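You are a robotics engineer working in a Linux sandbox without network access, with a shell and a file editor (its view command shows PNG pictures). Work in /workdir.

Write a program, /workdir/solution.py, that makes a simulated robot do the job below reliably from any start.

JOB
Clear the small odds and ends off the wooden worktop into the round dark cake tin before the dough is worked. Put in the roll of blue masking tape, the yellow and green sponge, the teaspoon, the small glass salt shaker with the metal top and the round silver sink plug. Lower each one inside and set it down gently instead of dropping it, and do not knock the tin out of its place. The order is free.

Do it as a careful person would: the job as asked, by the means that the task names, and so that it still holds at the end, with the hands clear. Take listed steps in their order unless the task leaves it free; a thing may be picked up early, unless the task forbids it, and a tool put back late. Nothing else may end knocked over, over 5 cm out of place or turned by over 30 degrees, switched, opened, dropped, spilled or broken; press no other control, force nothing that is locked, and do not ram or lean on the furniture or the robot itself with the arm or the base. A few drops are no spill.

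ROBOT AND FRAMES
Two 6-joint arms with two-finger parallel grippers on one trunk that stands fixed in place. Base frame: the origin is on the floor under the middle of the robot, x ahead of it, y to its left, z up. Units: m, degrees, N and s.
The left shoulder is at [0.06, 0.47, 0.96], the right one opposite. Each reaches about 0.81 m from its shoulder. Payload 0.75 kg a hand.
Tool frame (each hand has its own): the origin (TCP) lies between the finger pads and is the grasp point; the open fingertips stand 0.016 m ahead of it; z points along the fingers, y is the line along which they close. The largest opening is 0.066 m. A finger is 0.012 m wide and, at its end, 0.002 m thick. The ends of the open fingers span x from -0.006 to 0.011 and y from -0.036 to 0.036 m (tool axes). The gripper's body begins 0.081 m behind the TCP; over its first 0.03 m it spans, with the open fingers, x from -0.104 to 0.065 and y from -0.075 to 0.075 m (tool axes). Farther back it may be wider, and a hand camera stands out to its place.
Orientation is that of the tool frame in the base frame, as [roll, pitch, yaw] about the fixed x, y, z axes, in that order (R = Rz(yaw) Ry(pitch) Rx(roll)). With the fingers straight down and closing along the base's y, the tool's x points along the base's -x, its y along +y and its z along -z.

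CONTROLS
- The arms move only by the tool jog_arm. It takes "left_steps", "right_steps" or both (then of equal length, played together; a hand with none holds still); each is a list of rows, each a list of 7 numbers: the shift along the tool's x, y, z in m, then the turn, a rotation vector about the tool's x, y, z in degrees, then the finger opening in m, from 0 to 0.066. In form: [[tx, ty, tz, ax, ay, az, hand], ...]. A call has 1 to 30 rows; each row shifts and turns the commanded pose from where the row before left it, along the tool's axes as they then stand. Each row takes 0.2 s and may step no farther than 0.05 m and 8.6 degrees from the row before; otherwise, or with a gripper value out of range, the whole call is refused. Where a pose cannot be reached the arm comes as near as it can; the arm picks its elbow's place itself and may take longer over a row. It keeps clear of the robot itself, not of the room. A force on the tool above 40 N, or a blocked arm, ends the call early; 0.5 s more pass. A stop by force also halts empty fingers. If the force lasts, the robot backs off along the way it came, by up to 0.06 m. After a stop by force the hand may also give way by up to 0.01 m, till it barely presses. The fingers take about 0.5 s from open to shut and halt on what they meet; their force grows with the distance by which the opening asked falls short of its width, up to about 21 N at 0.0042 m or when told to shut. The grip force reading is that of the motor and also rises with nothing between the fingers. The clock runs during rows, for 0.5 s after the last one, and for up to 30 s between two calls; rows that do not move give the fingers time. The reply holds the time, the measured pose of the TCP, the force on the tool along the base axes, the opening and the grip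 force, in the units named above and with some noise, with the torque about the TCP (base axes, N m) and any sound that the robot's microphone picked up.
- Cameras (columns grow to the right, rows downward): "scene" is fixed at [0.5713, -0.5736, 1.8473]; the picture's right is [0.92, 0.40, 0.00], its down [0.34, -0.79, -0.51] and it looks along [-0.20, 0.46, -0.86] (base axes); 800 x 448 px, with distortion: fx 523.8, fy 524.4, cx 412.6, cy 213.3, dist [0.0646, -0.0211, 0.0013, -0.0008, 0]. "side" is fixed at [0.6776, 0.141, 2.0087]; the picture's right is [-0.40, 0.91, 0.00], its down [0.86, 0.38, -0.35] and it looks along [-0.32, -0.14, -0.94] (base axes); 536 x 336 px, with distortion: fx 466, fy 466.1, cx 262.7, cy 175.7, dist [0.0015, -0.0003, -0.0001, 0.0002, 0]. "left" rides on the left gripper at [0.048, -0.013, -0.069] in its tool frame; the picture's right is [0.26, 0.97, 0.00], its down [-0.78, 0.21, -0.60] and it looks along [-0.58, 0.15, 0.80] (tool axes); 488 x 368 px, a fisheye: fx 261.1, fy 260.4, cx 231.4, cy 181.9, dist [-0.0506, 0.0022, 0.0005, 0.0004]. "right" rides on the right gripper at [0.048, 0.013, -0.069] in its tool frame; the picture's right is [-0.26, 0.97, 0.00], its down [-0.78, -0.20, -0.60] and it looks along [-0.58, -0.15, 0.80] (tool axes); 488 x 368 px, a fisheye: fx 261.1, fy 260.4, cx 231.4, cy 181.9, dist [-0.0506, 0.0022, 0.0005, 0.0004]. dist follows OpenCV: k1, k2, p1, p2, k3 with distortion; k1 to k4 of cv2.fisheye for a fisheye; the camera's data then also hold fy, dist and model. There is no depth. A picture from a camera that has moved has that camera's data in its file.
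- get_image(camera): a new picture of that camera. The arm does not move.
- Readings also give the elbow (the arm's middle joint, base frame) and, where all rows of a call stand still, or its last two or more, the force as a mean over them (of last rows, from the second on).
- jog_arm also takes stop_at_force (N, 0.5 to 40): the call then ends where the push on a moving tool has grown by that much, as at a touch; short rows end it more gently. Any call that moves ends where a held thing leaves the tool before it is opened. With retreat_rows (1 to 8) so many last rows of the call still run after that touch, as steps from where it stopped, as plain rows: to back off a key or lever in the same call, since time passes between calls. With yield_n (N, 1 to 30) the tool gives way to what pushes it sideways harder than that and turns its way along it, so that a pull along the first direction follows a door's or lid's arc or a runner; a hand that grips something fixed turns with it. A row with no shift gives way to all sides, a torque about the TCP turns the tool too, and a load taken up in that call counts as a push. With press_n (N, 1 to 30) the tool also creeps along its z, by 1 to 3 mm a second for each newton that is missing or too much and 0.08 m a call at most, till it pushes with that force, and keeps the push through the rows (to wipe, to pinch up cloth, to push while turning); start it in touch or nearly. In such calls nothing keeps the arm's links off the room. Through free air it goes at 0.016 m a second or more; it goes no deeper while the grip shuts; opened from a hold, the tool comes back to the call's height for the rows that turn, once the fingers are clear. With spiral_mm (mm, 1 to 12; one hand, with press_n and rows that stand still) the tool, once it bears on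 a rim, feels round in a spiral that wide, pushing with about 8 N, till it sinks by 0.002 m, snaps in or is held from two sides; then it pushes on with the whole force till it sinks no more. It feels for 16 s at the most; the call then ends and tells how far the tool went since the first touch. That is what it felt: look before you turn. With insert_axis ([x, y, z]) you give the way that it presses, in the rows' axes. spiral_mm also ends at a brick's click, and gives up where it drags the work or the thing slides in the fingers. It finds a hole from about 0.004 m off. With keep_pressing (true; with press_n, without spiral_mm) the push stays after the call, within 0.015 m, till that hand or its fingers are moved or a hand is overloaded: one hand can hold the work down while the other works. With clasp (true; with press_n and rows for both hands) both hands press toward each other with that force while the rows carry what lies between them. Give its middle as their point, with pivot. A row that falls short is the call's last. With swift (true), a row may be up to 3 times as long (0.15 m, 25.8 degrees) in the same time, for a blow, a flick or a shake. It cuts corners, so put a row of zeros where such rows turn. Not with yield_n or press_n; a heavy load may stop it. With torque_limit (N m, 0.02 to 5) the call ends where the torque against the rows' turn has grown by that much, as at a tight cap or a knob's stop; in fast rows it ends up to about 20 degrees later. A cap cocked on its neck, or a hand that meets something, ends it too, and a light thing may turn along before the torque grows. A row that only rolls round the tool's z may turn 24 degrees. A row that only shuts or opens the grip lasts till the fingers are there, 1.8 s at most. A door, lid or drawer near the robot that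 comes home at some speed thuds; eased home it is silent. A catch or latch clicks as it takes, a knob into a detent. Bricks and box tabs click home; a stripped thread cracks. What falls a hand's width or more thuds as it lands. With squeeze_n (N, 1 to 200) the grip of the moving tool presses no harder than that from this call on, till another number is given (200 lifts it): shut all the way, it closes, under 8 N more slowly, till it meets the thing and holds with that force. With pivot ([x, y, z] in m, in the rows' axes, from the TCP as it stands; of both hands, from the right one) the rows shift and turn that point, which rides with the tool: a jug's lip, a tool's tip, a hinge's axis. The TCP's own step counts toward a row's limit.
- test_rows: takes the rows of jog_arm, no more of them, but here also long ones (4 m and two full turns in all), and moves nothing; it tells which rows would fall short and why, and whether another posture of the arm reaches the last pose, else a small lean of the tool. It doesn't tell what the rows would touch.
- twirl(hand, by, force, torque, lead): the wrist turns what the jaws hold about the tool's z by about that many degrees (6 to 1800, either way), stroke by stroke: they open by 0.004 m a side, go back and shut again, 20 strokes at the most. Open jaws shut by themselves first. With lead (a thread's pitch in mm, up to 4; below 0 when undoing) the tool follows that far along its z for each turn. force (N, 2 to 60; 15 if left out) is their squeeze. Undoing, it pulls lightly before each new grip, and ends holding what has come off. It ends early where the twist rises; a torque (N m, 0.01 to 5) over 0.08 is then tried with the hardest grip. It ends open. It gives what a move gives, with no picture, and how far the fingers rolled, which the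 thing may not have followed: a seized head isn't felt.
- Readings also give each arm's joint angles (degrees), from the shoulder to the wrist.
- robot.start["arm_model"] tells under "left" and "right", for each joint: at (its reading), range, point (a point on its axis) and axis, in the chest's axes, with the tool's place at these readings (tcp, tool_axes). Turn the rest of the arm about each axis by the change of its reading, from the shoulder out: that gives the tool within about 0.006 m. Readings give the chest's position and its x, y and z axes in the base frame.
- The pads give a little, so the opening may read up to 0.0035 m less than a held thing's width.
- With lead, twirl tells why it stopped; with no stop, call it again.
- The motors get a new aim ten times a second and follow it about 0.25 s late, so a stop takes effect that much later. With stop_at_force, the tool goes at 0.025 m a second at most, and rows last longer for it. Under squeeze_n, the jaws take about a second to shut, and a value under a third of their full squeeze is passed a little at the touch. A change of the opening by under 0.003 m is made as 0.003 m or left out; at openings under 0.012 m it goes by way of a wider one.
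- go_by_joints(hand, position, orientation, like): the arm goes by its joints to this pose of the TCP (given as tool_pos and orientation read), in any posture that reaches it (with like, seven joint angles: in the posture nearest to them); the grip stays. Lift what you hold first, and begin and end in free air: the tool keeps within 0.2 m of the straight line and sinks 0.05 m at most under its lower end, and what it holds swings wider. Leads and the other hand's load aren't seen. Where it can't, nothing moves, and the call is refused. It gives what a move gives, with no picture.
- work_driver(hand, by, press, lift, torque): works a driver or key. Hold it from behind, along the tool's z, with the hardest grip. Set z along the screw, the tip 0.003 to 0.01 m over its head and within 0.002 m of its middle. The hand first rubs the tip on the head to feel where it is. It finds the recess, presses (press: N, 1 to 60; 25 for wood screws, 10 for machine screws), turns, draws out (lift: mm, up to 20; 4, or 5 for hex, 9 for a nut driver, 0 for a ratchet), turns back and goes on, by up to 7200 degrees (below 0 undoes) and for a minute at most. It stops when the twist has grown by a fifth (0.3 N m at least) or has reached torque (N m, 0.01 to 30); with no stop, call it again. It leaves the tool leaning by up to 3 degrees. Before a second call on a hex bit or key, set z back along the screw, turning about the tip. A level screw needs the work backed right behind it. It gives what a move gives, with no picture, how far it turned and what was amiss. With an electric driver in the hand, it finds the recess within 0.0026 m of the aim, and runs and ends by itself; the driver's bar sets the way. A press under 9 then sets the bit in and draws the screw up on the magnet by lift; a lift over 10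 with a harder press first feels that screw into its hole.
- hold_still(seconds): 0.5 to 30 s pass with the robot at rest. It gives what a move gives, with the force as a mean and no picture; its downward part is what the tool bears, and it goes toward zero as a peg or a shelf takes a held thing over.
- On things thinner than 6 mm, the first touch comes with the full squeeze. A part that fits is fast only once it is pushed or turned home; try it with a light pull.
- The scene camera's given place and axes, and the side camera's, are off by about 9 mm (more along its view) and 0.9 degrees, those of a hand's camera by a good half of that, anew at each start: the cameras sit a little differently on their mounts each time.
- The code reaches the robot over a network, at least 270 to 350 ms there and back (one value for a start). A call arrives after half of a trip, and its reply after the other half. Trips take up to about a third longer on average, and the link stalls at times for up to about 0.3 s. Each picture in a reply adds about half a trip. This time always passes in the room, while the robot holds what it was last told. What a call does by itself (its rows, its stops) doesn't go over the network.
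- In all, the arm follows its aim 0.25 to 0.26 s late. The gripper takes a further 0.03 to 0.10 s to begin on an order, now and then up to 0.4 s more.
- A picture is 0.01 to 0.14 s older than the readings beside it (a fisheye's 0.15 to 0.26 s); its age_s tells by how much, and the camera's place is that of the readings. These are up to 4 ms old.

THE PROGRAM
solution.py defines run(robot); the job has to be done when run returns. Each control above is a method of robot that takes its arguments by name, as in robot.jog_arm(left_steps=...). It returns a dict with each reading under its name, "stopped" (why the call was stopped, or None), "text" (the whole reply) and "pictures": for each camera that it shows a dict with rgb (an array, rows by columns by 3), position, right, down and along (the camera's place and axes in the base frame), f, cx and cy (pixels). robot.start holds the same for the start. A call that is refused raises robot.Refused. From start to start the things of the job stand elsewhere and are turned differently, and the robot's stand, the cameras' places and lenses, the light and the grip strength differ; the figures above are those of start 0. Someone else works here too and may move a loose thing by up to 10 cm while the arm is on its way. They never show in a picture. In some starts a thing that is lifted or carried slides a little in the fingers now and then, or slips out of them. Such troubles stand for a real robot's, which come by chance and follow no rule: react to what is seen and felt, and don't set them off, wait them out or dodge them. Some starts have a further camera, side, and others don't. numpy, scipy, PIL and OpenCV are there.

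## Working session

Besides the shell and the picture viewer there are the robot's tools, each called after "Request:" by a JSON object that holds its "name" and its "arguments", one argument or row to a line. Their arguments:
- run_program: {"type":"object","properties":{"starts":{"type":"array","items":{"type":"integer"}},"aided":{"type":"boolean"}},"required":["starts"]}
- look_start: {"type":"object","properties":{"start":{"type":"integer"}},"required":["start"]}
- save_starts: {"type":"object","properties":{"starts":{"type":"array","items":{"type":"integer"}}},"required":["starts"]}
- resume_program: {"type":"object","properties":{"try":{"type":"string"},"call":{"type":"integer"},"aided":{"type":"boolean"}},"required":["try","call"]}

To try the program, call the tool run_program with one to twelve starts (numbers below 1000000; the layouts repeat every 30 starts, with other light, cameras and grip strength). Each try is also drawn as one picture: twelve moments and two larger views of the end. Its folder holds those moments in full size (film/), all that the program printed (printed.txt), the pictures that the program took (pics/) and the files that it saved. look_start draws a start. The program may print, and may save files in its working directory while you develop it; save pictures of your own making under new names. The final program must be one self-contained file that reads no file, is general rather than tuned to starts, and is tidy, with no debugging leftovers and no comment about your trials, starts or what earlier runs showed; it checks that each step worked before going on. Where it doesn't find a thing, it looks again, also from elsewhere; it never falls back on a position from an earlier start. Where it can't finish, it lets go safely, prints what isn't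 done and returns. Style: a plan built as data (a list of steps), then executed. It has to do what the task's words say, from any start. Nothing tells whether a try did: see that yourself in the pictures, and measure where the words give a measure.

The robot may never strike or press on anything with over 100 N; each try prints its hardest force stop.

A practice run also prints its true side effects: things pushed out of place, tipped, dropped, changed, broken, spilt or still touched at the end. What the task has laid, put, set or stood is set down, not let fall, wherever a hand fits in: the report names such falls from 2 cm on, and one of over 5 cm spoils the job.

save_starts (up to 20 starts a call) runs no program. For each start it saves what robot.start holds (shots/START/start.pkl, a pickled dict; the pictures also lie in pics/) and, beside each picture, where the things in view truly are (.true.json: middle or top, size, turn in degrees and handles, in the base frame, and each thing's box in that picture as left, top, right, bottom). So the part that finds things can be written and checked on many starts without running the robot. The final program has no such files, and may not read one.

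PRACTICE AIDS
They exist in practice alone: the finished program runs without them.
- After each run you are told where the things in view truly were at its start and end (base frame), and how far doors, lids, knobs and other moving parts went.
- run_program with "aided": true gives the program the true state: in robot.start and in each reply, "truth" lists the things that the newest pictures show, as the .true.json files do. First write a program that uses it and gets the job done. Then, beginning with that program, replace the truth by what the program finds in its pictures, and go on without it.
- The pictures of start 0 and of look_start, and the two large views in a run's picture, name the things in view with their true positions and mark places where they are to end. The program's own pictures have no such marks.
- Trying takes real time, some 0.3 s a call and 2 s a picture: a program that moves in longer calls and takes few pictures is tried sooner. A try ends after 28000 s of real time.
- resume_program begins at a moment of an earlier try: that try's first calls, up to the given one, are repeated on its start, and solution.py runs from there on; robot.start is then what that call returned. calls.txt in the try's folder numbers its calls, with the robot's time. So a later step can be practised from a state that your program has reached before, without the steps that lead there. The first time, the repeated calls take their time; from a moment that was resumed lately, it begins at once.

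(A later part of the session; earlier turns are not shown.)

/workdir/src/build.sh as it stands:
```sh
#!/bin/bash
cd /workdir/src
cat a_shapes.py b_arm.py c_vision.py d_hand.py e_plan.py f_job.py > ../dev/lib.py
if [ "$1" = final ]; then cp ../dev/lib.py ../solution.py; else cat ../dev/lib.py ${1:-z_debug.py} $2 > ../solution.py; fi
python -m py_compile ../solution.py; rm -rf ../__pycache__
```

```bash
cd /workdir/runs; ls | tail -5; cut -c1-190 010_start1/full.txt
```

```text
009_start7
010_start1
010_start2
010_start3
010_start7
      [2s r 6r  [0.2903, -0.1381, 1.157] w66.1 g0.0 F[13.2, 18.1, 14.3]  ]
      [5s r 8r  [0.2896, -0.2609, 1.1594] w66.1 g0.0 F[10.3, 10.4, 10.6]  ]
      [8s r 8r  [0.2916, -0.3798, 1.1623] w66.1 g0.0 F[10.0, 4.7, 8.0]  ]
      [11s r 9r  [0.2885, -0.4989, 1.1597] w66.1 g0.0 F[10.0, 0.1, 7.6]  ]
      [14s l 5r  [0.2921, 0.1392, 1.1585] w66.1 g0.1 F[-12.1, 16.7, -14.9]  ]
      [17s l 8r  [0.2898, 0.2597, 1.1606] w66.1 g0.0 F[9.8, -11.7, 12.5]  ]
      [20s l 8r  [0.2905, 0.3806, 1.1592] w66.1 g0.1 F[10.8, -5.4, 11.1]  ]
      [23s l 8r  [0.2878, 0.5019, 1.1596] w66.1 g0.0 F[8.4, 1.4, 4.1]  ]
   survey ke tin [-6  4] z0.0 | t mill [-2  4] z0.0 | g tape [  1 -16] z0.0 | sponge [0 6] z0.0 | plug [-3  4] z0.0 | shaker [ -4 -15] z0.0 | aspoon [ -4 -20] z0.0 
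      [37s l 17r  [0.2857, 0.1791, 1.0336] w66.1 g0.1 F[-2.8, 4.5, 1.8]  ]
   sight True shaker [-3 -5] z-1.4 [ 0.1 -0.1  0. ] q0.65
   refine True shaker [-3 -3] z-0.1 [ 2.4 -0.5  0. ] q0.70
      [42s l 17r  [0.2912, 0.5, 1.1603] w66.1 g0.2 F[7.7, 0.6, 3.2]  ]
      [46s r 15r  [0.3065, -0.2484, 1.0333] w66.1 g0.2 F[1.5, -0.7, 6.5]  ]
   sight True plug [-3  3] z-1.1 [-0.   0.1  0. ] q1.00
   refine True plug [-4  1] z-1.8 [-0.9  0.7 -0.1] q1.00
      [50s r 14r  [0.2897, -0.4999, 1.1607] w66.1 g0.0 F[1.4, -0.4, -7.2]  ]
   survey ke tin [-9  1] z0.0 | t mill [-5  3] z0.0 | g tape [ 7 -6] z0.0 | sponge [-3  2] z0.0 | plug [-7  0] z0.0 | shaker [-3 -5] z0.0 | aspoon [ 1 -8] z0.0 
   step lean 30 hold [0.0, 0.0, 0.021, 0.0] room 47 from [0.321, -0.25, 0.9, 0.524] to [0.443, -0.003, 0.904, 0.524]
plug: right hand, into the tin
      [70s r 14r  [0.2767, -0.2766, 1.0125] w66.1 g0.0 F[7.5, 7.0, 4.4]  ]
   sight True plug [-1  1] z-2.7 [-0.1  0.4 -0.1] q0.92
   nb ke tin [-3  4] z-2.7
      [73s r 8r  [0.3136, -0.2574, 0.9528] w66.1 g0.1 F[0.1, 0.2, 7.3]  ]
   refine True plug [1 1] z-1.4 [ 0.2 -0.7 -0.3] q0.76
   nb ke tin [0 4] z-0.4
      [75s r 2r  [0.3167, -0.2556, 0.9482] w40.0 g0.2 F[-9.2, -7.2, -2.1]  ]
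      [77s r 6r  [0.326, -0.2515, 0.9281] w40.0 g0.0 F[-7.4, -5.6, 1.3]  ]
      [79s r 4r  [0.3271, -0.2516, 0.9276] w23.9 g0.0 F[-7.5, -7.5, -1.1]  ]
      [81s r 2r {'squeeze_n': 200} [0.3277, -0.2514, 0.9279] w19.1 g22.0 F[-2.6, -3.6, 3.5]  ]
      [83s r 5r  [0.3281, -0.2504, 0.9594] w19.1 g22.2 F[2.1, 1.9, -9.6]  ]
      [88s r 21r  [0.4485, 0.0006, 1.0454] w19.1 g21.8 F[-16.2, -22.9, -10.5]  ]
   sight True ke tin [2 0] z-0.1 [ 0.3 -0.6 -0.3] q0.98
      [90s r 4r  [0.4542, -0.0049, 1.019] w19.1 g22.1 F[17.5, 24.2, 5.0]  ]
   sight True ke tin [2 0] z-0.1 [ 0.3 -0.6 -0.3] q0.87
      [92s r 2r  [0.4517, -0.005, 1.015] w19.1 g21.9 F[17.8, 23.3, 4.4]  ]
      [93s r 4r  [0.4506, -0.0057, 1.0029] w19.1 g22.2 F[16.1, 22.6, 3.3]  ]
      [95s r 29r {'stop_at_force': 3} [0.45, -0.0069, 0.9952] w19.1 g22.0 F[-9.0, -13.0, -7.7] stopped in row 5 (right hand): the force on the tool changed by as much as was asked; the comma
      [96s r 26r {'stop_at_force': 3} [0.4503, -0.007, 0.9949] w19.1 g21.7 F[-7.2, -9.7, -4.9] stopped in row 2 (right hand): the force on the tool changed by as much as was asked; the comma
      [98s r 6r  [0.4515, -0.0051, 1.0253] w19.1 g21.4 F[-14.3, -18.8, -7.0]  ]
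plug: the plug met something at +60 mm
      [103s r 20r  [0.3279, -0.2489, 0.9695] w19.1 g22.0 F[-0.7, -0.2, 7.7]  ]
      [105s r 4r  [0.3266, -0.2503, 0.9576] w19.1 g21.6 F[-0.5, -0.3, 7.6]  ]
      [108s r 15r {'stop_at_force': 3} [0.3265, -0.2519, 0.9274] w19.3 g22.3 F[-2.3, -3.5, -3.5] stopped in row 12 (right hand): the force on the tool changed by as much as was asked; the co
  set down -2.4 mm from the expected height
      [110s r 5r  [0.3248, -0.2531, 0.9265] w32.2 g0.1 F[-1.8, 0.1, 0.2]  ]
      [112s r 8r  [0.3273, -0.2467, 0.979] w32.2 g0.0 F[1.5, 2.1, -9.4]  ]
      [114s r 2r  [0.3269, -0.2466, 0.9796] w66.1 g0.0 F[1.6, 0.1, -8.1]  ]
      [115s r 2r  [0.3271, -0.2464, 0.9801] w66.1 g0.0 F[2.9, 0.2, -8.0]  ]
      [118s r 8r  [0.3272, -0.2478, 1.0626] w66.1 g0.0 F[0.9, -0.9, -9.0]  ]
      [119s r 2r  [0.3272, -0.2477, 1.0631] w66.1 g0.0 F[2.2, 1.2, -7.6]  ]
      [123s r 16r  [0.3588, -0.1681, 1.1581] w66.1 g0.0 F[-15.8, -15.8, -15.5]  ]
      [126s r 9r  [0.3613, -0.3088, 1.1609] w66.1 g0.0 F[13.3, 8.8, 11.9]  ]
      [129s r 8r  [0.3584, -0.4428, 1.1589] w66.1 g0.0 F[13.7, 2.8, 10.7]  ]
      [132s r 8r  [0.3609, -0.5608, 1.1627] w66.1 g0.1 F[-11.7, 3.5, -12.1]  ]
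      [136s l 17r  [0.3594, 0.1709, 1.1552] w66.1 g0.0 F[-15.8, 15.0, -16.3]  ]
      [140s l 9r  [0.3615, 0.3066, 1.1591] w66.1 g0.1 F[14.6, -8.1, 12.8]  ]
      [143s l 8r  [0.357, 0.4411, 1.1601] w66.1 g0.0 F[15.5, -2.2, 12.7]  ]
      [146s l 8r  [0.3604, 0.5609, 1.161] w66.1 g0.1 F[-9.4, -4.0, -7.3]  ]
   survey ke tin [-3  2] z0.0 | t mill [3 3] z0.0 | g tape [ 7 -3] z0.0 | sponge [4 4] z0.0 | plug [0 4] z0.0 | shaker [0 0] z0.0 | aspoon [ 3 -5] z0.0 
   step lean 30 hold [0.0, 0.0, 0.021, 0.0] room 47 from [0.328, -0.248, 0.9, 0.524] to [0.449, -0.002, 0.904, 0.524]
plug: right hand, into the tin
      [164s l 7r  [0.2906, 0.5011, 1.1589] w66.1 g0.2 F[12.3, 2.5, 9.8]  ]
      [168s r 17r  [0.2816, -0.2728, 1.0146] w66.1 g0.1 F[9.3, 7.6, 3.6]  ]
   sight True plug [0 2] z-0.8 [ 0.7 -0.4 -0.3] q1.00
   nb ke tin [0 6] z0.5
      [172s r 8r  [0.3152, -0.2584, 0.9533] w66.1 g0.0 F[-0.8, -2.2, 3.3]  ]
   refine True plug [0 2] z-0.7 [ 0.4 -0.8 -0.5] q0.76
   nb ke tin [1 5] z0.1
      [173s r 2r  [0.3162, -0.2558, 0.95] w40.0 g0.0 F[-8.8, -6.0, -1.1]  ]
      [174s r 2r  [0.3171, -0.2569, 0.9492] w40.0 g0.0 F[9.1, 8.0, 1.1]  ]
      [176s r 6r  [0.3278, -0.2525, 0.9295] w40.0 g0.1 F[-0.1, 0.2, 7.4]  ]
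      [178s r 4r  [0.3282, -0.2525, 0.9281] w23.9 g0.0 F[-2.9, -0.9, 3.7]  ]
      [180s r 2r {'squeeze_n': 200} [0.3282, -0.2527, 0.9279] w19.3 g22.1 F[2.6, 2.0, 4.8]  ]
      [182s r 5r  [0.3282, -0.2531, 0.9572] w19.3 g21.9 F[0.4, 2.3, -10.6]  ]
      [187s r 21r  [0.4488, 0.0007, 1.0458] w19.3 g21.6 F[-13.9, -21.6, -9.9]  ]
   sight True ke tin [3 1] z-0.4 [ 0.4 -0.8 -0.5] q0.98
      [189s r 4r  [0.4541, -0.0057, 1.0178] w19.1 g22.4 F[17.6, 24.4, 6.2]  ]
   sight True ke tin [3 1] z-0.4 [ 0.4 -0.8 -0.5] q0.85
      [191s r 2r  [0.4516, -0.0037, 1.0157] w19.1 g22.3 F[16.4, 22.2, 5.1]  ]
      [192s r 4r  [0.4541, -0.0057, 1.0045] w19.1 g22.6 F[16.8, 23.8, 3.4]  ]
      [195s r 29r {'stop_at_force': 3} [0.4534, -0.0067, 0.9929] w19.1 g22.5 F[-8.0, -11.8, -6.8] stopped in row 7 (right hand): the force on the tool changed by as much as was asked; the co
      [196s r 26r {'stop_at_force': 3} [0.4532, -0.0056, 0.9921] w19.1 g21.9 F[2.6, 4.6, 1.4] stopped in row 4 (right hand): the force on the tool changed by as much as was asked; the comman
      [199s r 7r  [0.4517, -0.0036, 1.0124] w19.1 g21.9 F[-6.6, -9.1, -7.4]  ]
plug: the plug met something at +57 mm
      [204s r 22r  [0.3262, -0.2535, 0.9809] w19.1 g21.9 F[1.0, -0.3, 7.8]  ]
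      [206s r 4r  [0.3255, -0.2497, 0.9682] w19.1 g22.2 F[1.5, -0.6, 7.0]  ]
      [209s r 19r {'stop_at_force': 3} [0.3272, -0.252, 0.9281] w19.1 g22.1 F[-2.9, -2.5, -4.4] stopped in row 15 (right hand): the force on the tool changed by as much as was asked; the com
  set down -2.4 mm from the expected height
      [211s r 5r  [0.3261, -0.254, 0.927] w31.7 g0.1 F[-1.9, 0.5, 0.0]  ]
      [214s r 9r  [0.3251, -0.2526, 0.9901] w31.7 g0.1 F[0.8, 1.7, -8.9]  ]
      [215s r 2r  [0.3249, -0.2522, 0.9908] w65.5 g0.0 F[1.5, 0.8, -7.8]  ]
      [216s r 2r  [0.3251, -0.2521, 0.9913] w65.5 g0.1 F[1.3, 1.6, -7.7]  ]
      [219s r 8r  [0.3271, -0.2516, 1.0726] w65.5 g0.0 F[1.8, 1.3, -8.6]  ]
      [220s r 2r  [0.3269, -0.2515, 1.0735] w65.5 g0.1 F[1.9, 1.3, -7.6]  ]
      [224s r 14r  [0.2277, -0.1103, 1.1589] w65.5 g0.1 F[-8.0, -16.3, -13.7]  ]
      [227s r 8r  [0.2302, -0.2405, 1.1628] w65.5 g0.1 F[7.4, 10.3, 11.2]  ]
      [230s r 8r  [0.2297, -0.3719, 1.1602] w65.5 g0.0 F[8.4, 6.1, 8.6]  ]
      [233s r 12r  [0.2291, -0.5291, 1.159] w65.5 g0.1 F[4.5, -3.4, 2.4]  ]
      [239s l 20r  [0.23, 0.1112, 1.1591] w66.1 g0.0 F[-7.6, 16.4, -13.3]  ]
      [242s l 8r  [0.2327, 0.2389, 1.1597] w66.1 g0.0 F[8.5, -11.5, 10.6]  ]
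      [245s l 8r  [0.2292, 0.3716, 1.1584] w66.1 g0.1 F[9.7, -6.5, 8.7]  ]
      [248s l 12r  [0.2311, 0.53, 1.1616] w66.1 g0.1 F[9.6, 2.0, 8.5]  ]
   survey ke tin [-4  3] z0.0 | t mill [4 5] z0.0 | g tape [ 7 -8] z0.0 | sponge [3 7] z0.0 | plug [-1  6] z0.0 | shaker [-2 -5] z0.0 | aspoon [ -2 -11] z0.0 
   step lean 30 hold [0.0, 0.0, 0.021, 0.0] room 47 from [0.326, -0.246, 0.9, 0.524] to [0.448, -0.001, 0.904, 0.524]
plug: right hand, into the tin
      [269s l 6r  [0.2894, 0.4976, 1.1606] w66.1 g0.2 F[-11.6, 0.0, -9.6]  ]
      [273s r 16r  [0.2822, -0.2693, 1.0157] w65.5 g0.1 F[0.2, -0.9, 6.8]  ]
   sight True plug [1 2] z-0.4 [ 0.8 -0.5 -0.5] q1.00
   nb ke tin [1 6] z0.6
      [276s r 8r  [0.3147, -0.2581, 0.9558] w65.5 g0.1 F[-0.7, 1.3, 7.4]  ]
   refine True plug [1 1] z-1.2 [ 0.3 -0.5 -0.6] q0.81
   nb ke tin [1 4] z-0.2
      [278s r 2r  [0.3151, -0.2589, 0.9505] w39.6 g0.0 F[-1.3, 0.6, 6.9]  ]
      [279s r 2r  [0.3151, -0.2597, 0.9525] w39.6 g0.0 F[5.4, 5.9, -5.5]  ]
      [281s r 7r  [0.3253, -0.2532, 0.9286] w39.6 g0.1 F[-1.4, -1.1, 5.2]  ]
      [283s r 4r  [0.3258, -0.2537, 0.9282] w23.6 g0.0 F[-2.4, 0.8, 4.8]  ]
      [284s r 2r {'squeeze_n': 200} [0.3255, -0.2532, 0.928] w19.1 g21.8 F[-2.3, 0.4, 5.5]  ]
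      [286s r 5r  [0.3265, -0.2532, 0.9579] w19.1 g22.3 F[2.4, 1.9, -9.2]  ]
      [291s r 21r  [0.4483, -0.0012, 1.0467] w19.1 g21.8 F[-14.3, -21.7, -9.5]  ]
   sight True ke tin [1 0] z-0.3 [ 0.3 -0.5 -0.6] q0.98
      [294s r 4r  [0.453, -0.005, 1.019] w19.1 g21.7 F[16.9, 24.4, 6.1]  ]
   sight True ke tin [1 0] z0.1 [ 0.3 -0.5 -0.6] q0.90
      [295s r 2r  [0.4495, -0.0039, 1.0147] w19.1 g21.9 F[18.7, 23.2, 5.6]  ]
      [296s r 2r  [0.4528, -0.0047, 1.0191] w19.1 g22.1 F[6.9, 9.0, -2.6]  ]
      [298s r 2r  [0.4508, -0.0061, 1.0112] w19.1 g22.1 F[1.7, 2.2, 5.5]  ]
      [299s r 4r  [0.4511, -0.0048, 0.9991] w19.1 g21.9 F[2.7, 3.3, 5.3]  ]
      [301s r 27r {'stop_at_force': 3} [0.4508, -0.005, 0.9981] w19.1 g22.9 F[-8.3, -10.7, -5.0] stopped in row 2 (right hand): the force on the tool changed by as much as was asked; the com
      [302s r 27r {'stop_at_force': 3} [0.4511, -0.0048, 1.0013] w19.1 g22.4 F[6.5, 7.9, 6.1] stopped in row 1 (right hand): the force on the tool changed by as much as was asked; the comman
      [303s r 4r  [0.4504, -0.0053, 1.0211] w19.1 g22.1 F[0.4, 0.2, -8.1]  ]
plug: the plug met something at +66 mm
      [309s r 22r  [0.3263, -0.2518, 0.9665] w19.1 g22.0 F[-0.4, -0.3, 6.5]  ]
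      [310s r 4r  [0.3265, -0.2523, 0.955] w19.1 g22.1 F[0.1, 0.8, 6.4]  ]
      [313s r 15r {'stop_at_force': 3} [0.3254, -0.2535, 0.928] w19.1 g22.1 F[-1.6, -0.4, -3.3] stopped in row 11 (right hand): the force on the tool changed by as much as was asked; the com
  set down -2.0 mm from the expected height
      [316s r 5r  [0.3253, -0.2532, 0.9281] w31.7 g0.2 F[2.3, 3.6, 0.7]  ]
      [318s r 7r  [0.3254, -0.2502, 0.9763] w31.7 g0.1 F[0.9, 0.5, -8.7]  ]
      [320s r 2r  [0.3249, -0.2487, 0.9774] w65.7 g0.0 F[2.4, 3.0, -8.5]  ]
      [321s r 2r  [0.3251, -0.2486, 0.9778] w65.7 g0.1 F[2.2, 3.5, -8.1]  ]
      [323s r 8r  [0.3249, -0.248, 1.0592] w65.7 g0.0 F[0.7, 0.9, -7.7]  ]
      [325s r 2r  [0.325, -0.248, 1.0597] w65.7 g0.0 F[1.0, 2.8, -8.0]  ]
      [328s r 15r  [0.29, -0.1402, 1.1593] w65.7 g0.0 F[-10.5, -15.5, -15.4]  ]
      [331s r 8r  [0.2893, -0.2603, 1.1608] w65.7 g0.0 F[10.2, 10.8, 10.9]  ]
      [334s r 8r  [0.2902, -0.3808, 1.1603] w65.7 g0.0 F[10.9, 4.4, 8.2]  ]
      [337s r 8r  [0.2904, -0.5006, 1.1612] w65.7 g0.2 F[11.0, 0.0, 7.7]  ]
      [342s l 18r  [0.289, 0.1402, 1.1617] w66.1 g0.0 F[-10.8, 15.8, -15.2]  ]
      [345s l 8r  [0.2894, 0.2609, 1.1599] w66.1 g0.1 F[10.9, -11.5, 11.7]  ]
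      [348s l 8r  [0.2924, 0.379, 1.1603] w66.1 g0.0 F[12.3, -4.8, 8.3]  ]
      [351s l 9r  [0.2896, 0.4996, 1.1607] w66.1 g0.0 F[11.7, 0.2, 9.1]  ]
   survey ke tin [-4  2] z0.0 | t mill [0 2] z0.0 | g tape [ 8 -5] z0.0 | sponge [2 5] z0.0 | plug [-1  5] z0.0 | shaker [-1 -4] z0.0 | aspoon [ 1 -8] z0.0 
   step lean 30 hold [0.0, 0.0, 0.021, 0.0] room 47 from [0.327, -0.248, 0.9, 0.524] to [0.448, -0.002, 0.904, 0.524]
plug: right hand, into the tin
      [373s r 14r  [0.2829, -0.2727, 1.0131] w65.7 g0.0 F[9.4, 7.1, 5.3]  ]
   sight True plug [0 2] z-0.7 [ 0.7 -0.3 -0.6] q1.00
   nb ke tin [1 5] z0.5
      [376s r 7r  [0.3147, -0.2598, 0.9556] w65.7 g0.0 F[-1.2, 1.0, 7.8]  ]
   refine True plug [1 1] z-1.3 [ 0.3 -0.4 -0.8] q0.83
   nb ke tin [2 4] z-0.5
      [377s r 2r  [0.3156, -0.2592, 0.9504] w39.8 g0.1 F[0.7, 3.1, 5.6]  ]
      [379s r 2r  [0.316, -0.2609, 0.9523] w39.8 g0.2 F[3.0, 0.0, -9.7]  ]
      [380s r 2r  [0.3164, -0.2586, 0.9527] w39.8 g0.0 F[-0.3, -0.1, 7.0]  ]
      [382s r 7r  [0.3258, -0.2555, 0.928] w39.8 g0.0 F[-0.7, -1.3, 6.6]  ]
      [384s r 4r  [0.326, -0.2544, 0.927] w23.8 g0.0 F[-3.2, 0.2, 2.8]  ]
      [385s r 2r {'squeeze_n': 200} [0.326, -0.2545, 0.9269] w19.1 g21.6 F[2.0, 2.0, 5.1]  ]
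      [387s r 5r  [0.3261, -0.2539, 0.9575] w19.1 g21.9 F[1.9, 1.5, -10.6]  ]
      [392s r 21r  [0.4485, -0.0001, 1.0462] w19.1 g22.0 F[-13.7, -19.2, -8.9]  ]
   sight True ke tin [2 0] z-0.1 [ 0.3 -0.4 -0.8] q0.98
      [394s r 4r  [0.4527, -0.0054, 1.0196] w19.1 g22.4 F[14.4, 20.6, 4.0]  ]
   sight True ke tin [1 0] z0.0 [ 0.3 -0.4 -0.8] q0.91
      [396s r 2r  [0.4502, -0.0038, 1.0145] w19.1 g22.0 F[17.7, 23.3, 5.3]  ]
      [398s r 4r  [0.4519, -0.0055, 1.0053] w19.1 g22.2 F[14.9, 21.3, 3.9]  ]
      [400s r 29r {'stop_at_force': 3} [0.4519, -0.0064, 0.9948] w19.1 g22.8 F[-6.8, -8.1, -3.9] stopped in row 7 (right hand): the force on the tool changed by as much as was asked; the com
      [402s r 26r {'stop_at_force': 3} [0.4521, -0.0062, 0.9947] w19.1 g22.3 F[-2.3, -3.6, -2.2] stopped in row 3 (right hand): the force on the tool changed by as much as was asked; the com
      [404s r 6r  [0.4496, -0.0041, 1.0155] w19.1 g21.8 F[-9.2, -12.8, -7.3]  ]
plug: the plug met something at +60 mm
      [409s r 22r  [0.3271, -0.2538, 0.9765] w19.1 g21.8 F[-0.2, 1.4, 7.1]  ]
      [410s r 4r  [0.3265, -0.2522, 0.9639] w19.1 g22.2 F[0.0, -0.4, 6.8]  ]
      [414s r 17r {'stop_at_force': 3} [0.3263, -0.253, 0.9268] w19.1 g21.5 F[-1.6, -1.2, -3.6] stopped in row 13 (right hand): the force on the tool changed by as much as was asked; the com
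  set down -3.0 mm from the expected height
      [416s r 5r  [0.3255, -0.2546, 0.9259] w31.7 g0.2 F[-1.8, -0.7, -3.9]  ]
      [418s r 9r  [0.3269, -0.2538, 0.9863] w31.5 g0.1 F[1.0, 2.4, -9.6]  ]
      [420s r 2r  [0.3275, -0.2544, 0.9872] w65.5 g0.0 F[2.5, -0.2, -8.6]  ]
      [421s r 2r  [0.3276, -0.2543, 0.9877] w65.5 g0.1 F[2.2, 0.8, -7.8]  ]
      [424s r 8r  [0.3276, -0.255, 1.0671] w65.5 g0.0 F[2.4, 0.5, -8.1]  ]
      [425s r 2r  [0.3278, -0.2549, 1.0678] w65.5 g0.1 F[2.1, 2.4, -7.4]  ]
      [429s r 16r  [0.359, -0.169, 1.1609] w65.5 g0.0 F[-15.2, -15.5, -16.3]  ]
< truncated lines 193-348 >
..., into the tin
      [818s l 7r  [0.2909, 0.4994, 1.1592] w66.1 g0.2 F[11.8, 3.5, 10.1]  ]
      [824s r 29r  [0.43, -0.3947, 1.0176] w65.9 g0.1 F[2.3, -1.0, 6.1]  ]
   sight True sponge [-1  1] z0.6 [-0.7  0.4 -1.3] q1.00
   nb t mill [-3 -2] z0.0
      [827s r 7r  [0.4298, -0.3917, 0.959] w65.9 g0.1 F[2.4, 0.2, 7.2]  ]
   refine True sponge [-1  1] z0.1 [-0.8  0.7 -1.3] q1.00
   nb t mill [-3 -2] z0.0
      [829s r 2r  [0.4288, -0.3917, 0.9538] w65.9 g0.1 F[14.7, 5.0, 0.6]  ]
      [830s r 2r  [0.4299, -0.3932, 0.9559] w65.9 g0.0 F[-12.9, -4.3, -3.5]  ]
      [832s r 2r  [0.4287, -0.3901, 0.955] w65.9 g0.0 F[14.7, 4.9, 0.9]  ]
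      [834s r 8r  [0.4284, -0.3926, 0.9257] w65.9 g0.1 F[1.3, 2.4, 6.7]  ]
      [835s r 2r  [0.4282, -0.3928, 0.9253] w65.9 g0.3 F[0.5, 1.1, 6.8]  ]
      [838s r 2r {'squeeze_n': 8} [0.428, -0.3934, 0.9239] w48.4 g5.1 F[0.8, 1.0, 3.0]  ]
      [840s r 5r  [0.4284, -0.3935, 0.9561] w43.7 g5.2 F[-1.1, -0.9, -7.7]  ]
      [847s r 30r  [0.4268, -0.1219, 1.0359] w40.1 g6.7 F[-15.4, -14.4, -7.8]  ]
      [851s r 17r  [0.3682, -0.0177, 1.0365] w40.1 g6.6 F[-15.9, -20.4, -9.7]  ]
   sight True ke tin [-2  1] z-0.5 [-1.   0.4 -1.3] q1.04
      [854s r 4r  [0.3712, -0.0188, 1.0146] w40.1 g6.5 F[14.9, 19.7, 5.2]  ]
   sight True ke tin [-2  1] z-1.1 [-1.1  0.3 -1.3] q0.83
      [855s r 2r  [0.3723, -0.0175, 1.0113] w40.1 g6.3 F[17.0, 21.4, 5.8]  ]
      [857s r 4r  [0.3702, -0.0168, 0.9977] w40.1 g6.6 F[17.5, 21.9, 5.8]  ]
      [860s r 29r {'stop_at_force': 3} [0.3704, -0.0185, 0.9714] w40.1 g6.9 F[-6.6, -8.5, -4.2] stopped in row 10 (right hand): the force on the tool changed by as much as was asked; the com
      [862s r 21r {'stop_at_force': 3} [0.3706, -0.0182, 0.9716] w40.1 g6.6 F[5.7, 5.7, 3.7] stopped in row 3 (right hand): the force on the tool changed by as much as was asked; the command
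      [865s r 10r  [0.3717, -0.0176, 1.0201] w40.1 g6.5 F[-16.1, -19.4, -9.6]  ]
sponge: the sponge met something at +43 mm
      [872s r 30r  [0.4483, -0.3165, 1.0416] w40.0 g6.6 F[15.5, 8.4, 5.1]  ]
      [876s r 17r  [0.4286, -0.392, 0.9664] w40.0 g6.4 F[1.7, 0.8, 6.7]  ]
      [878s r 4r  [0.429, -0.3911, 0.9542] w40.0 g6.6 F[2.0, 0.1, 6.5]  ]
      [881s r 15r {'stop_at_force': 3} [0.429, -0.3917, 0.9239] w40.1 g7.0 F[-3.9, -1.8, -3.4] stopped in row 11 (right hand): the force on the tool changed by as much as was asked; the comm
  set down -2.3 mm from the expected height
      [884s r 8r  [0.4292, -0.3921, 0.9242] w66.1 g0.0 F[2.7, 0.3, 1.4]  ]
      [886s r 8r  [0.4302, -0.3894, 0.9795] w66.1 g0.0 F[1.3, -1.5, -8.6]  ]
      [888s r 2r  [0.4302, -0.3892, 0.9803] w66.1 g0.0 F[2.2, -0.1, -7.9]  ]
      [889s r 2r  [0.4304, -0.3891, 0.9807] w66.1 g0.0 F[2.2, 1.8, -6.7]  ]
      [891s r 8r  [0.4293, -0.3894, 1.0608] w66.1 g0.0 F[1.6, -0.6, -8.8]  ]
      [892s r 2r  [0.4294, -0.3893, 1.0613] w66.1 g0.1 F[0.8, -0.7, -6.9]  ]
      [899s r 30r  [0.2328, -0.1126, 1.1558] w66.1 g0.0 F[-5.7, -13.4, -11.9]  ['heard: thud']]
      [901s r 3r  [0.2286, -0.1107, 1.1566] w66.1 g0.0 F[-4.9, -10.6, -9.5]  ]
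      [904s r 8r  [0.2287, -0.2403, 1.1618] w66.1 g0.1 F[6.8, 10.2, 10.2]  ]
      [907s r 8r  [0.2299, -0.3712, 1.1586] w66.1 g0.1 F[8.3, 6.3, 6.8]  ]
      [910s r 12r  [0.2304, -0.5283, 1.1608] w66.1 g0.0 F[9.4, -1.2, 7.8]  ]
      [916s l 20r  [0.2323, 0.1121, 1.1602] w66.1 g0.0 F[-6.9, 16.7, -12.6]  ]
      [919s l 8r  [0.2301, 0.2388, 1.1571] w66.1 g0.0 F[7.4, -10.3, 11.1]  ]
      [922s l 8r  [0.2305, 0.3685, 1.1618] w66.1 g0.1 F[8.6, -6.0, 9.0]  ]
      [925s l 12r  [0.2288, 0.5314, 1.1591] w66.1 g0.0 F[8.1, 2.2, 6.3]  ]
   survey ke tin [-5 -2] z0.0 | t mill [-3 -2] z0.0 | g tape [ 7 -8] z0.0 | sponge [ 1 -1] z0.0 | plug [-7 -2] z0.0 | shaker [-2 -5] z0.0 | aspoon [ -1 -10] z0.0 
   step lean -10 hold [0.0, 0.0, 0.021, 0.0] room 20 from [0.411, -0.329, 0.9, 4.894] to [0.367, -0.016, 0.904, 4.974]
sponge: right hand, into the tin
      [946s l 6r  [0.2903, 0.4978, 1.1609] w66.1 g0.1 F[-9.8, 0.4, -7.4]  ]
      [951s r 23r  [0.4116, -0.3345, 1.0182] w66.1 g0.0 F[-12.5, -4.1, -3.7]  ]
   sight True sponge [0 0] z1.0 [-1.2  0.1 -1.3] q0.80
   nb t mill [-3 -2] z0.0
      [954s r 7r  [0.4115, -0.3314, 0.9592] w66.1 g0.1 F[1.9, -0.3, 6.4]  ]
   refine True sponge [1 0] z0.9 [-1.4 -0.8 -1.3] q0.77
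   nb t mill [-3 -2] z0.0
      [956s r 2r  [0.4122, -0.3332, 0.9552] w66.1 g0.1 F[-13.8, -2.8, -3.5]  ]
      [958s r 8r  [0.4114, -0.3316, 0.9285] w66.1 g0.1 F[0.5, -1.1, 9.0]  ]
      [960s r 2r  [0.4112, -0.3316, 0.9281] w66.1 g0.1 F[-0.4, -0.5, 8.1]  ]
      [964s r 3r {'squeeze_n': 8} [0.411, -0.3314, 0.9249] w25.2 g5.8 F[0.3, 1.2, 2.5]  ]
      [966s r 5r  [0.4121, -0.3319, 0.9542] w23.9 g6.2 F[-1.0, 1.1, -8.2]  ]
      [971s r 22r  [0.3697, -0.0205, 1.0406] w23.9 g6.3 F[-17.4, -21.7, -11.8]  ]
   sight True ke tin [0 0] z-0.0 [-1.3 -0.7 -1.3] q0.75
      [973s r 4r  [0.3733, -0.0187, 1.0147] w23.9 g6.4 F[19.0, 24.7, 8.1]  ]
   sight False ke tin [0 0] z-0.0 [-1.3 -0.7 -1.3] q0.00
      [975s r 2r  [0.3722, -0.0177, 1.0105] w23.9 g6.5 F[20.7, 24.5, 7.6]  ]
      [976s r 4r  [0.3729, -0.0186, 0.9986] w23.9 g7.1 F[12.5, 16.8, 2.2]  ]
      [978s r 29r {'stop_at_force': 3} [0.3729, -0.0184, 0.9915] w23.9 g6.1 F[12.9, 17.0, 5.4] stopped in row 2 (right hand): the force on the tool changed by as much as was asked; the comma
      [979s r 27r {'stop_at_force': 3} [0.373, -0.0182, 0.9852] w23.9 g7.0 F[13.1, 17.2, 5.0] stopped in row 1 (right hand): the force on the tool changed by as much as was asked; the comman
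      [980s r 25r {'stop_at_force': 3} [0.3728, -0.0189, 0.9831] w23.9 g6.3 F[-11.5, -13.6, -7.4] stopped in row 2 (right hand): the force on the tool changed by as much as was asked; the co
      [982s r 24r {'stop_at_force': 3} [0.373, -0.0182, 0.9834] w23.9 g6.9 F[3.4, 3.1, -0.3] stopped in row 3 (right hand): the force on the tool changed by as much as was asked; the command
      [984s r 7r  [0.3733, -0.0185, 1.0174] w23.9 g6.3 F[-13.8, -17.9, -8.8]  ]
sponge: the sponge met something at +53 mm
      [989s r 23r  [0.4127, -0.3343, 0.969] w23.9 g6.2 F[2.7, 0.2, 6.5]  ]
      [991s r 4r  [0.4131, -0.3303, 0.9572] w23.9 g6.3 F[1.5, -0.6, 6.0]  ]
      [994s r 16r {'stop_at_force': 3} [0.411, -0.3327, 0.9216] w23.9 g6.8 F[-6.8, -1.8, -3.5] stopped in row 13 (right hand): the force on the tool changed by as much as was asked; the comm
  set down -5.7 mm from the expected height
      [998s r 12r  [0.411, -0.333, 0.9216] w65.7 g0.1 F[3.8, -0.1, 2.3]  ]
      [1000s r 8r  [0.4149, -0.3338, 0.9805] w65.7 g0.1 F[-0.2, 1.4, -8.1]  ]
      [1002s r 2r  [0.4154, -0.334, 0.9812] w65.7 g0.0 F[1.0, 1.8, -7.9]  ]
      [1003s r 2r  [0.4157, -0.334, 0.9817] w65.7 g0.1 F[1.7, 1.7, -5.8]  ]
      [1005s r 8r  [0.4156, -0.3345, 1.063] w65.7 g0.1 F[-0.1, 0.1, -8.2]  ]
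      [1007s r 2r  [0.4157, -0.3345, 1.0635] w65.7 g0.0 F[0.5, 0.4, -6.4]  ]
      [1011s r 17r  [0.2893, -0.1386, 1.1595] w65.7 g0.1 F[-11.0, -15.8, -14.4]  ]
      [1014s r 8r  [0.2926, -0.2603, 1.1618] w65.7 g0.2 F[10.6, 10.5, 11.1]  ]
      [1017s r 8r  [0.2875, -0.3808, 1.158] w65.7 g0.1 F[9.4, 4.6, 8.2]  ]
      [1020s r 9r  [0.2901, -0.501, 1.1602] w65.7 g0.1 F[12.7, 0.0, 8.0]  ]
      [1025s l 18r  [0.2886, 0.1409, 1.1597] w66.1 g0.0 F[-10.8, 15.9, -15.0]  ]
      [1028s l 8r  [0.2895, 0.2602, 1.1606] w66.1 g0.0 F[11.3, -10.8, 11.9]  ]
      [1031s l 8r  [0.2917, 0.3785, 1.1611] w66.1 g0.0 F[11.7, -5.8, 8.1]  ]
      [1034s l 9r  [0.2898, 0.5013, 1.1579] w66.1 g0.0 F[11.7, 1.0, 8.4]  ]
   survey ke tin [-2 -2] z0.0 | t mill [ 2 -1] z0.0 | g tape [ 8 -5] z0.0 | - | plug [ 1 -4] z0.0 | shaker [-1 -4] z0.0 | aspoon [ 2 -8] z0.0 
   step lean -25 hold [-0.012, 0.0, 0.01, 0.0] room 36 from [0.448, 0.234, 0.9, 0.314] to [0.37, -0.016, 0.935, 1.571]
teaspoon: left hand, into the tin
      [1054s l 17r  [0.4437, 0.2316, 0.9998] w66.1 g0.0 F[-14.7, 8.3, -3.8]  ]
   sight True aspoon [ 2 -3] z0.1 [ 2.2 -0.5  0. ] q0.93
   nb shaker [-1 -4] z0.0
      [1057s l 7r  [0.4416, 0.239, 0.9402] w66.1 g0.1 F[2.9, -1.7, 7.2]  ]
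   refine True aspoon [ 1 -2] z1.1 [3.2 0.3 0. ] q0.75
   nb shaker [-1 -4] z0.0
      [1059s l 2r  [0.4411, 0.2393, 0.9361] w28.1 g0.0 F[22.5, -9.5, 0.1]  ]
      [1061s l 5r  [0.4404, 0.24, 0.9189] w28.1 g0.0 F[3.4, -1.4, 5.8]  ]
      [1063s l 4r  [0.4402, 0.2401, 0.9184] w10.1 g0.1 F[0.3, -0.6, 4.8]  ]
      [1064s l 2r {'squeeze_n': 200} [0.4403, 0.2398, 0.9182] w5.2 g22.0 F[0.0, -1.1, 4.3]  ]
      [1066s l 5r  [0.4409, 0.2398, 0.9478] w5.2 g22.2 F[-0.6, 0.1, -10.1]  ]
      [1072s l 24r  [0.3685, -0.023, 1.0325] w5.2 g22.4 F[18.4, -23.4, 6.5]  ]
   sight True ke tin [-1 -1] z3.2 [3.1 0.4 0. ] q0.74
      [1074s l 4r  [0.3712, -0.0187, 1.0047] w5.2 g21.9 F[18.1, -22.5, 4.1]  ]
   sight False ke tin [-1 -1] z3.2 [3.1 0.4 0. ] q0.00
      [1076s l 2r  [0.3698, -0.0196, 1.001] w5.2 g21.5 F[2.6, -2.4, 6.2]  ]
      [1077s l 4r  [0.3697, -0.0219, 0.99] w5.2 g22.3 F[2.2, -2.4, 6.7]  ]
      [1082s l 28r {'stop_at_force': 3} [0.372, -0.0197, 0.9246] w5.2 g22.1 F[-7.4, 9.0, -3.1] stopped in row 22 (left hand): the force on the tool changed by as much as was asked; the comma
  set down -31.0 mm from the expected height
      [1085s l 5r  [0.3721, -0.0197, 0.9248] w17.8 g0.1 F[-3.9, 5.4, -1.2]  ]
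      [1088s l 12r  [0.3691, -0.0209, 1.017] w17.8 g0.2 F[-0.5, -0.1, -9.2]  ]
      [1090s l 2r  [0.3688, -0.022, 1.0209] w65.5 g0.0 F[16.7, -21.5, 5.8]  ]
   measure aspoon [-1 -2] z38.2 q0.00 true [0.372, -0.025, 0.911]
   step lean -25 hold [0.0, -0.047, 0.016, 0.0] room 46 from [0.453, 0.426, 0.9, 2.88] to [0.371, -0.015, 0.944, 1.833]
masking tape: left hand, into the tin
      [1103s l 24r  [0.4594, 0.4738, 1.0091] w65.5 g0.1 F[15.6, 1.2, 2.6]  ]
   sight True g tape [2 5] z-1.2 [2.7 0.5 0. ] q1.00
   nb 
      [1106s l 7r  [0.4523, 0.4821, 0.9517] w65.5 g0.0 F[1.3, 0.8, 7.8]  ]
   refine True g tape [0 2] z0.9 [0.8 1.5 0. ] q1.00
   nb 
      [1108s l 2r  [0.4509, 0.4793, 0.946] w39.6 g0.1 F[15.1, 3.0, 0.5]  ]
      [1109s l 2r  [0.4508, 0.4819, 0.9485] w39.6 g0.0 F[6.7, 0.5, -5.0]  ]
      [1110s l 2r  [0.4514, 0.4785, 0.9485] w39.6 g0.2 F[3.5, 0.5, 6.8]  ]
      [1112s l 7r  [0.4513, 0.4814, 0.923] w39.6 g0.2 F[1.9, 1.1, 7.3]  ]
      [1114s l 4r  [0.4511, 0.4819, 0.9216] w23.8 g0.1 F[1.6, 0.6, 4.2]  ]
      [1116s l 2r {'squeeze_n': 200} [0.4509, 0.4824, 0.9213] w16.9 g21.7 F[2.7, 1.5, 6.6]  ]
      [1118s l 5r  [0.4502, 0.4845, 0.9477] w16.9 g22.1 F[1.2, 0.3, -12.1]  ]
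      [1124s l 30r  [0.4116, 0.0022, 1.0418] w16.9 g22.2 F[-14.6, 17.5, -8.4]  ]
      [1125s l 1r  [0.4116, 0.0021, 1.0419] w16.9 g22.2 F[-14.3, 16.8, -8.1]  ]
   sight True ke tin [-4 -3] z2.5 [1.  1.4 0. ] q0.78
      [1128s l 4r  [0.4117, 0.0026, 1.0086] w16.9 g22.6 F[19.9, -22.2, 4.0]  ]
   sight True ke tin [-3 -3] z2.3 [1.2 1.2 0. ] q0.91
      [1129s l 2r  [0.4118, 0.0027, 1.006] w16.9 g22.5 F[2.7, -3.9, 4.5]  ]
      [1131s l 4r  [0.4139, 0.0007, 0.9968] w16.9 g22.0 F[2.1, -3.5, 6.6]  ]
      [1136s l 27r {'stop_at_force': 3} [0.4111, 0.0018, 0.9363] w16.9 g22.5 F[-8.8, 9.8, -4.8] stopped in row 20 (left hand): the force on the tool changed by as much as was asked; the comm
  set down -29.9 mm from the expected height
      [1138s l 5r  [0.4101, 0.0017, 0.939] w30.1 g0.1 F[-5.9, 6.8, -1.6]  ]
      [1141s l 11r  [0.4145, 0.0023, 1.0242] w30.1 g0.1 F[8.4, -10.3, -2.6]  ]
      [1142s l 2r  [0.4148, 0.0031, 1.0247] w66.1 g0.1 F[1.4, -2.2, -6.1]  ]
   measure g tape [ 1 -8] z43.3 q0.00 true [0.368, -0.009, 0.925]
   step lean 45 hold [0.0, 0.0, 0.069, 0.0] room 42 from [0.309, 0.192, 0.9, 5.76] to [0.459, -0.017, 0.906, 6.021]
salt shaker: left hand, into the tin
      [1156s l 27r  [0.2168, 0.2424, 1.0758] w66.1 g0.1 F[2.2, -11.3, 6.3]  ]
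   sight True shaker [-12  -3] z-0.7 [1.3 1.3 0. ] q0.67
   nb ke tin [-3 -3] z2.3 | shaker [-12  -3] z-0.7
      [1158s l 8r  [0.2608, 0.2163, 1.0182] w66.1 g0.0 F[-3.1, 0.2, 6.9]  ]
   refine False shaker [-12  -3] z-0.7 [1.3 1.3 0. ] q0.23
   step lean 45 hold [0.0, 0.0, 0.069, 0.0] room 46 from [0.298, 0.193, 0.899, 5.76] to [0.459, -0.017, 0.906, 6.021]
salt shaker: left hand, into the tin
      [1169s l 7r  [0.2079, 0.2446, 1.0744] w66.1 g0.1 F[4.0, -3.4, -9.4]  ]
   sight True shaker [-14  -2] z-0.7 [1.3 1.5 0. ] q0.61
   nb ke tin [-3 -3] z2.3 | shaker [-14  -2] z-0.7
      [1172s l 9r  [0.2585, 0.2154, 1.0172] w66.1 g0.1 F[-1.8, -0.3, 7.9]  ]
   refine False shaker [-14  -2] z-0.7 [1.3 1.5 0. ] q0.21
   step lean 45 hold [0.0, 0.0, 0.069, 0.0] room 47 from [0.296, 0.194, 0.899, 5.76] to [0.459, -0.017, 0.906, 6.021]
salt shaker: left hand, into the tin
      [1182s l 7r  [0.2039, 0.2449, 1.0768] w66.1 g0.1 F[-0.5, -4.9, -6.0]  ]
   sight True shaker [-16  -1] z-0.8 [1.3 1.5 0. ] q0.58
   nb ke tin [-3 -3] z2.3 | shaker [-16  -1] z-0.8
      [1185s l 9r  [0.2586, 0.2176, 1.0165] w66.1 g0.1 F[-1.1, -0.1, 7.4]  ]
   refine False shaker [-16  -1] z-0.8 [1.3 1.5 0. ] q0.25
   step lean 45 hold [0.0, 0.0, 0.069, 0.0] room 47 from [0.294, 0.195, 0.899, 5.76] to [0.459, -0.017, 0.906, 6.021]
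salt shaker: left hand, into the tin
      [1195s l 7r  [0.2036, 0.2456, 1.076] w66.1 g0.0 F[3.3, -4.2, -8.8]  ]
   sight True shaker [-16  -1] z-0.8 [1.3 1.6 0. ] q0.62
   nb ke tin [-3 -3] z2.3 | shaker [-16  -1] z-0.8
      [1198s l 9r  [0.2562, 0.2173, 1.0166] w66.1 g0.1 F[-3.0, -0.6, 7.9]  ]
   refine False shaker [-16  -1] z-0.8 [1.3 1.6 0. ] q0.22
   step lean 45 hold [0.0, 0.0, 0.069, 0.0] room 47 from [0.294, 0.195, 0.899, 5.76] to [0.459, -0.017, 0.906, 6.021]
salt shaker: left hand, into the tin
      [1208s l 7r  [0.2031, 0.2453, 1.0739] w66.1 g0.0 F[3.1, -4.4, -9.4]  ]
   sight True shaker [-17  -2] z-0.5 [1.4 1.8 0. ] q0.59
   nb ke tin [-3 -3] z2.3 | shaker [-17  -2] z-0.5
      [1211s l 9r  [0.2564, 0.2172, 1.019] w66.1 g0.0 F[-2.5, -0.3, 7.6]  ]
   refine False shaker [-17  -2] z-0.5 [1.4 1.8 0. ] q0.24
   step lean 45 hold [0.0, 0.0, 0.069, 0.0] room 48 from [0.293, 0.194, 0.899, 5.76] to [0.459, -0.017, 0.906, 6.021]
salt shaker: left hand, into the tin
      [1221s l 7r  [0.203, 0.2464, 1.0748] w66.1 g0.0 F[3.1, -2.2, -9.4]  ]
   sight True shaker [-16  -1] z-1.4 [1.4 1.9 0. ] q0.64
   nb ke tin [-3 -3] z2.3 | shaker [-16  -1] z-1.4
      [1224s l 9r  [0.2569, 0.2163, 1.018] w66.1 g0.1 F[-3.0, -0.6, 8.4]  ]
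   refine False shaker [-16  -1] z-1.4 [1.4 1.9 0. ] q0.23
   step lean 45 hold [0.0, 0.0, 0.069, 0.0] room 47 from [0.294, 0.195, 0.899, 5.76] to [0.459, -0.017, 0.906, 6.021]
salt shaker: left hand, into the tin
      [1234s l 7r  [0.202, 0.2447, 1.0739] w66.1 g0.0 F[3.4, -3.8, -9.3]  ]
   sight True shaker [-18  -1] z-0.9 [1.4 1.9 0. ] q0.58
   nb ke tin [-3 -3] z2.3 | shaker [-18  -1] z-0.9
      [1237s l 9r  [0.2557, 0.2191, 1.0165] w66.1 g0.1 F[-1.2, -2.0, 7.2]  ]
   refine False shaker [-18  -1] z-0.9 [1.4 1.9 0. ] q0.21
      [1249s l 18r  [0.2912, 0.5001, 1.1609] w66.1 g0.1 F[-8.9, -2.7, -12.3]  ]
Not done: plug, sponge, salt shaker
cpu 249 robot 1249.0
```

```bash
cd /workdir; ls; ls src dev runs 2>/dev/null | head -100; wc -l src/*.py; cat build.sh
```

```text
dev
pics
runs
shots
solution.py
src
start0
v
dev:
base.py
data.py
det.pkl
geo.py
kin.py
lay.py
lib.py
logs.py
mot.py
plan.py
t1.py
t10.py
t11.py
t12.py
t13.py
t14.py
t15.py
t2.py
t3.py
t4.py
t5.py
t6.py
t7.py
t8.py
t9.py
triples.pkl
u1.py
u2.py
u3.py
u4.py
u5.py
u6.py
u7.py
u8.py
vis.py

runs:
003_start1
004_start7
005_start7
006_start35
006_start44
006_start47
006_start60
007_start44
007_start47
007_start60
008_start7
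009_start1
009_start7
010_start1
010_start2
010_start3
010_start7

src:
a_shapes.py
b_arm.py
build.sh
c_vision.py
d_hand.py
e_plan.py
f_job.py
z_debug.py
  170 src/a_shapes.py
   68 src/b_arm.py
  204 src/c_vision.py
  145 src/d_hand.py
  186 src/e_plan.py
  302 src/f_job.py
   61 src/z_debug.py
 1136 totalcat: build.sh: No such file or directory
```

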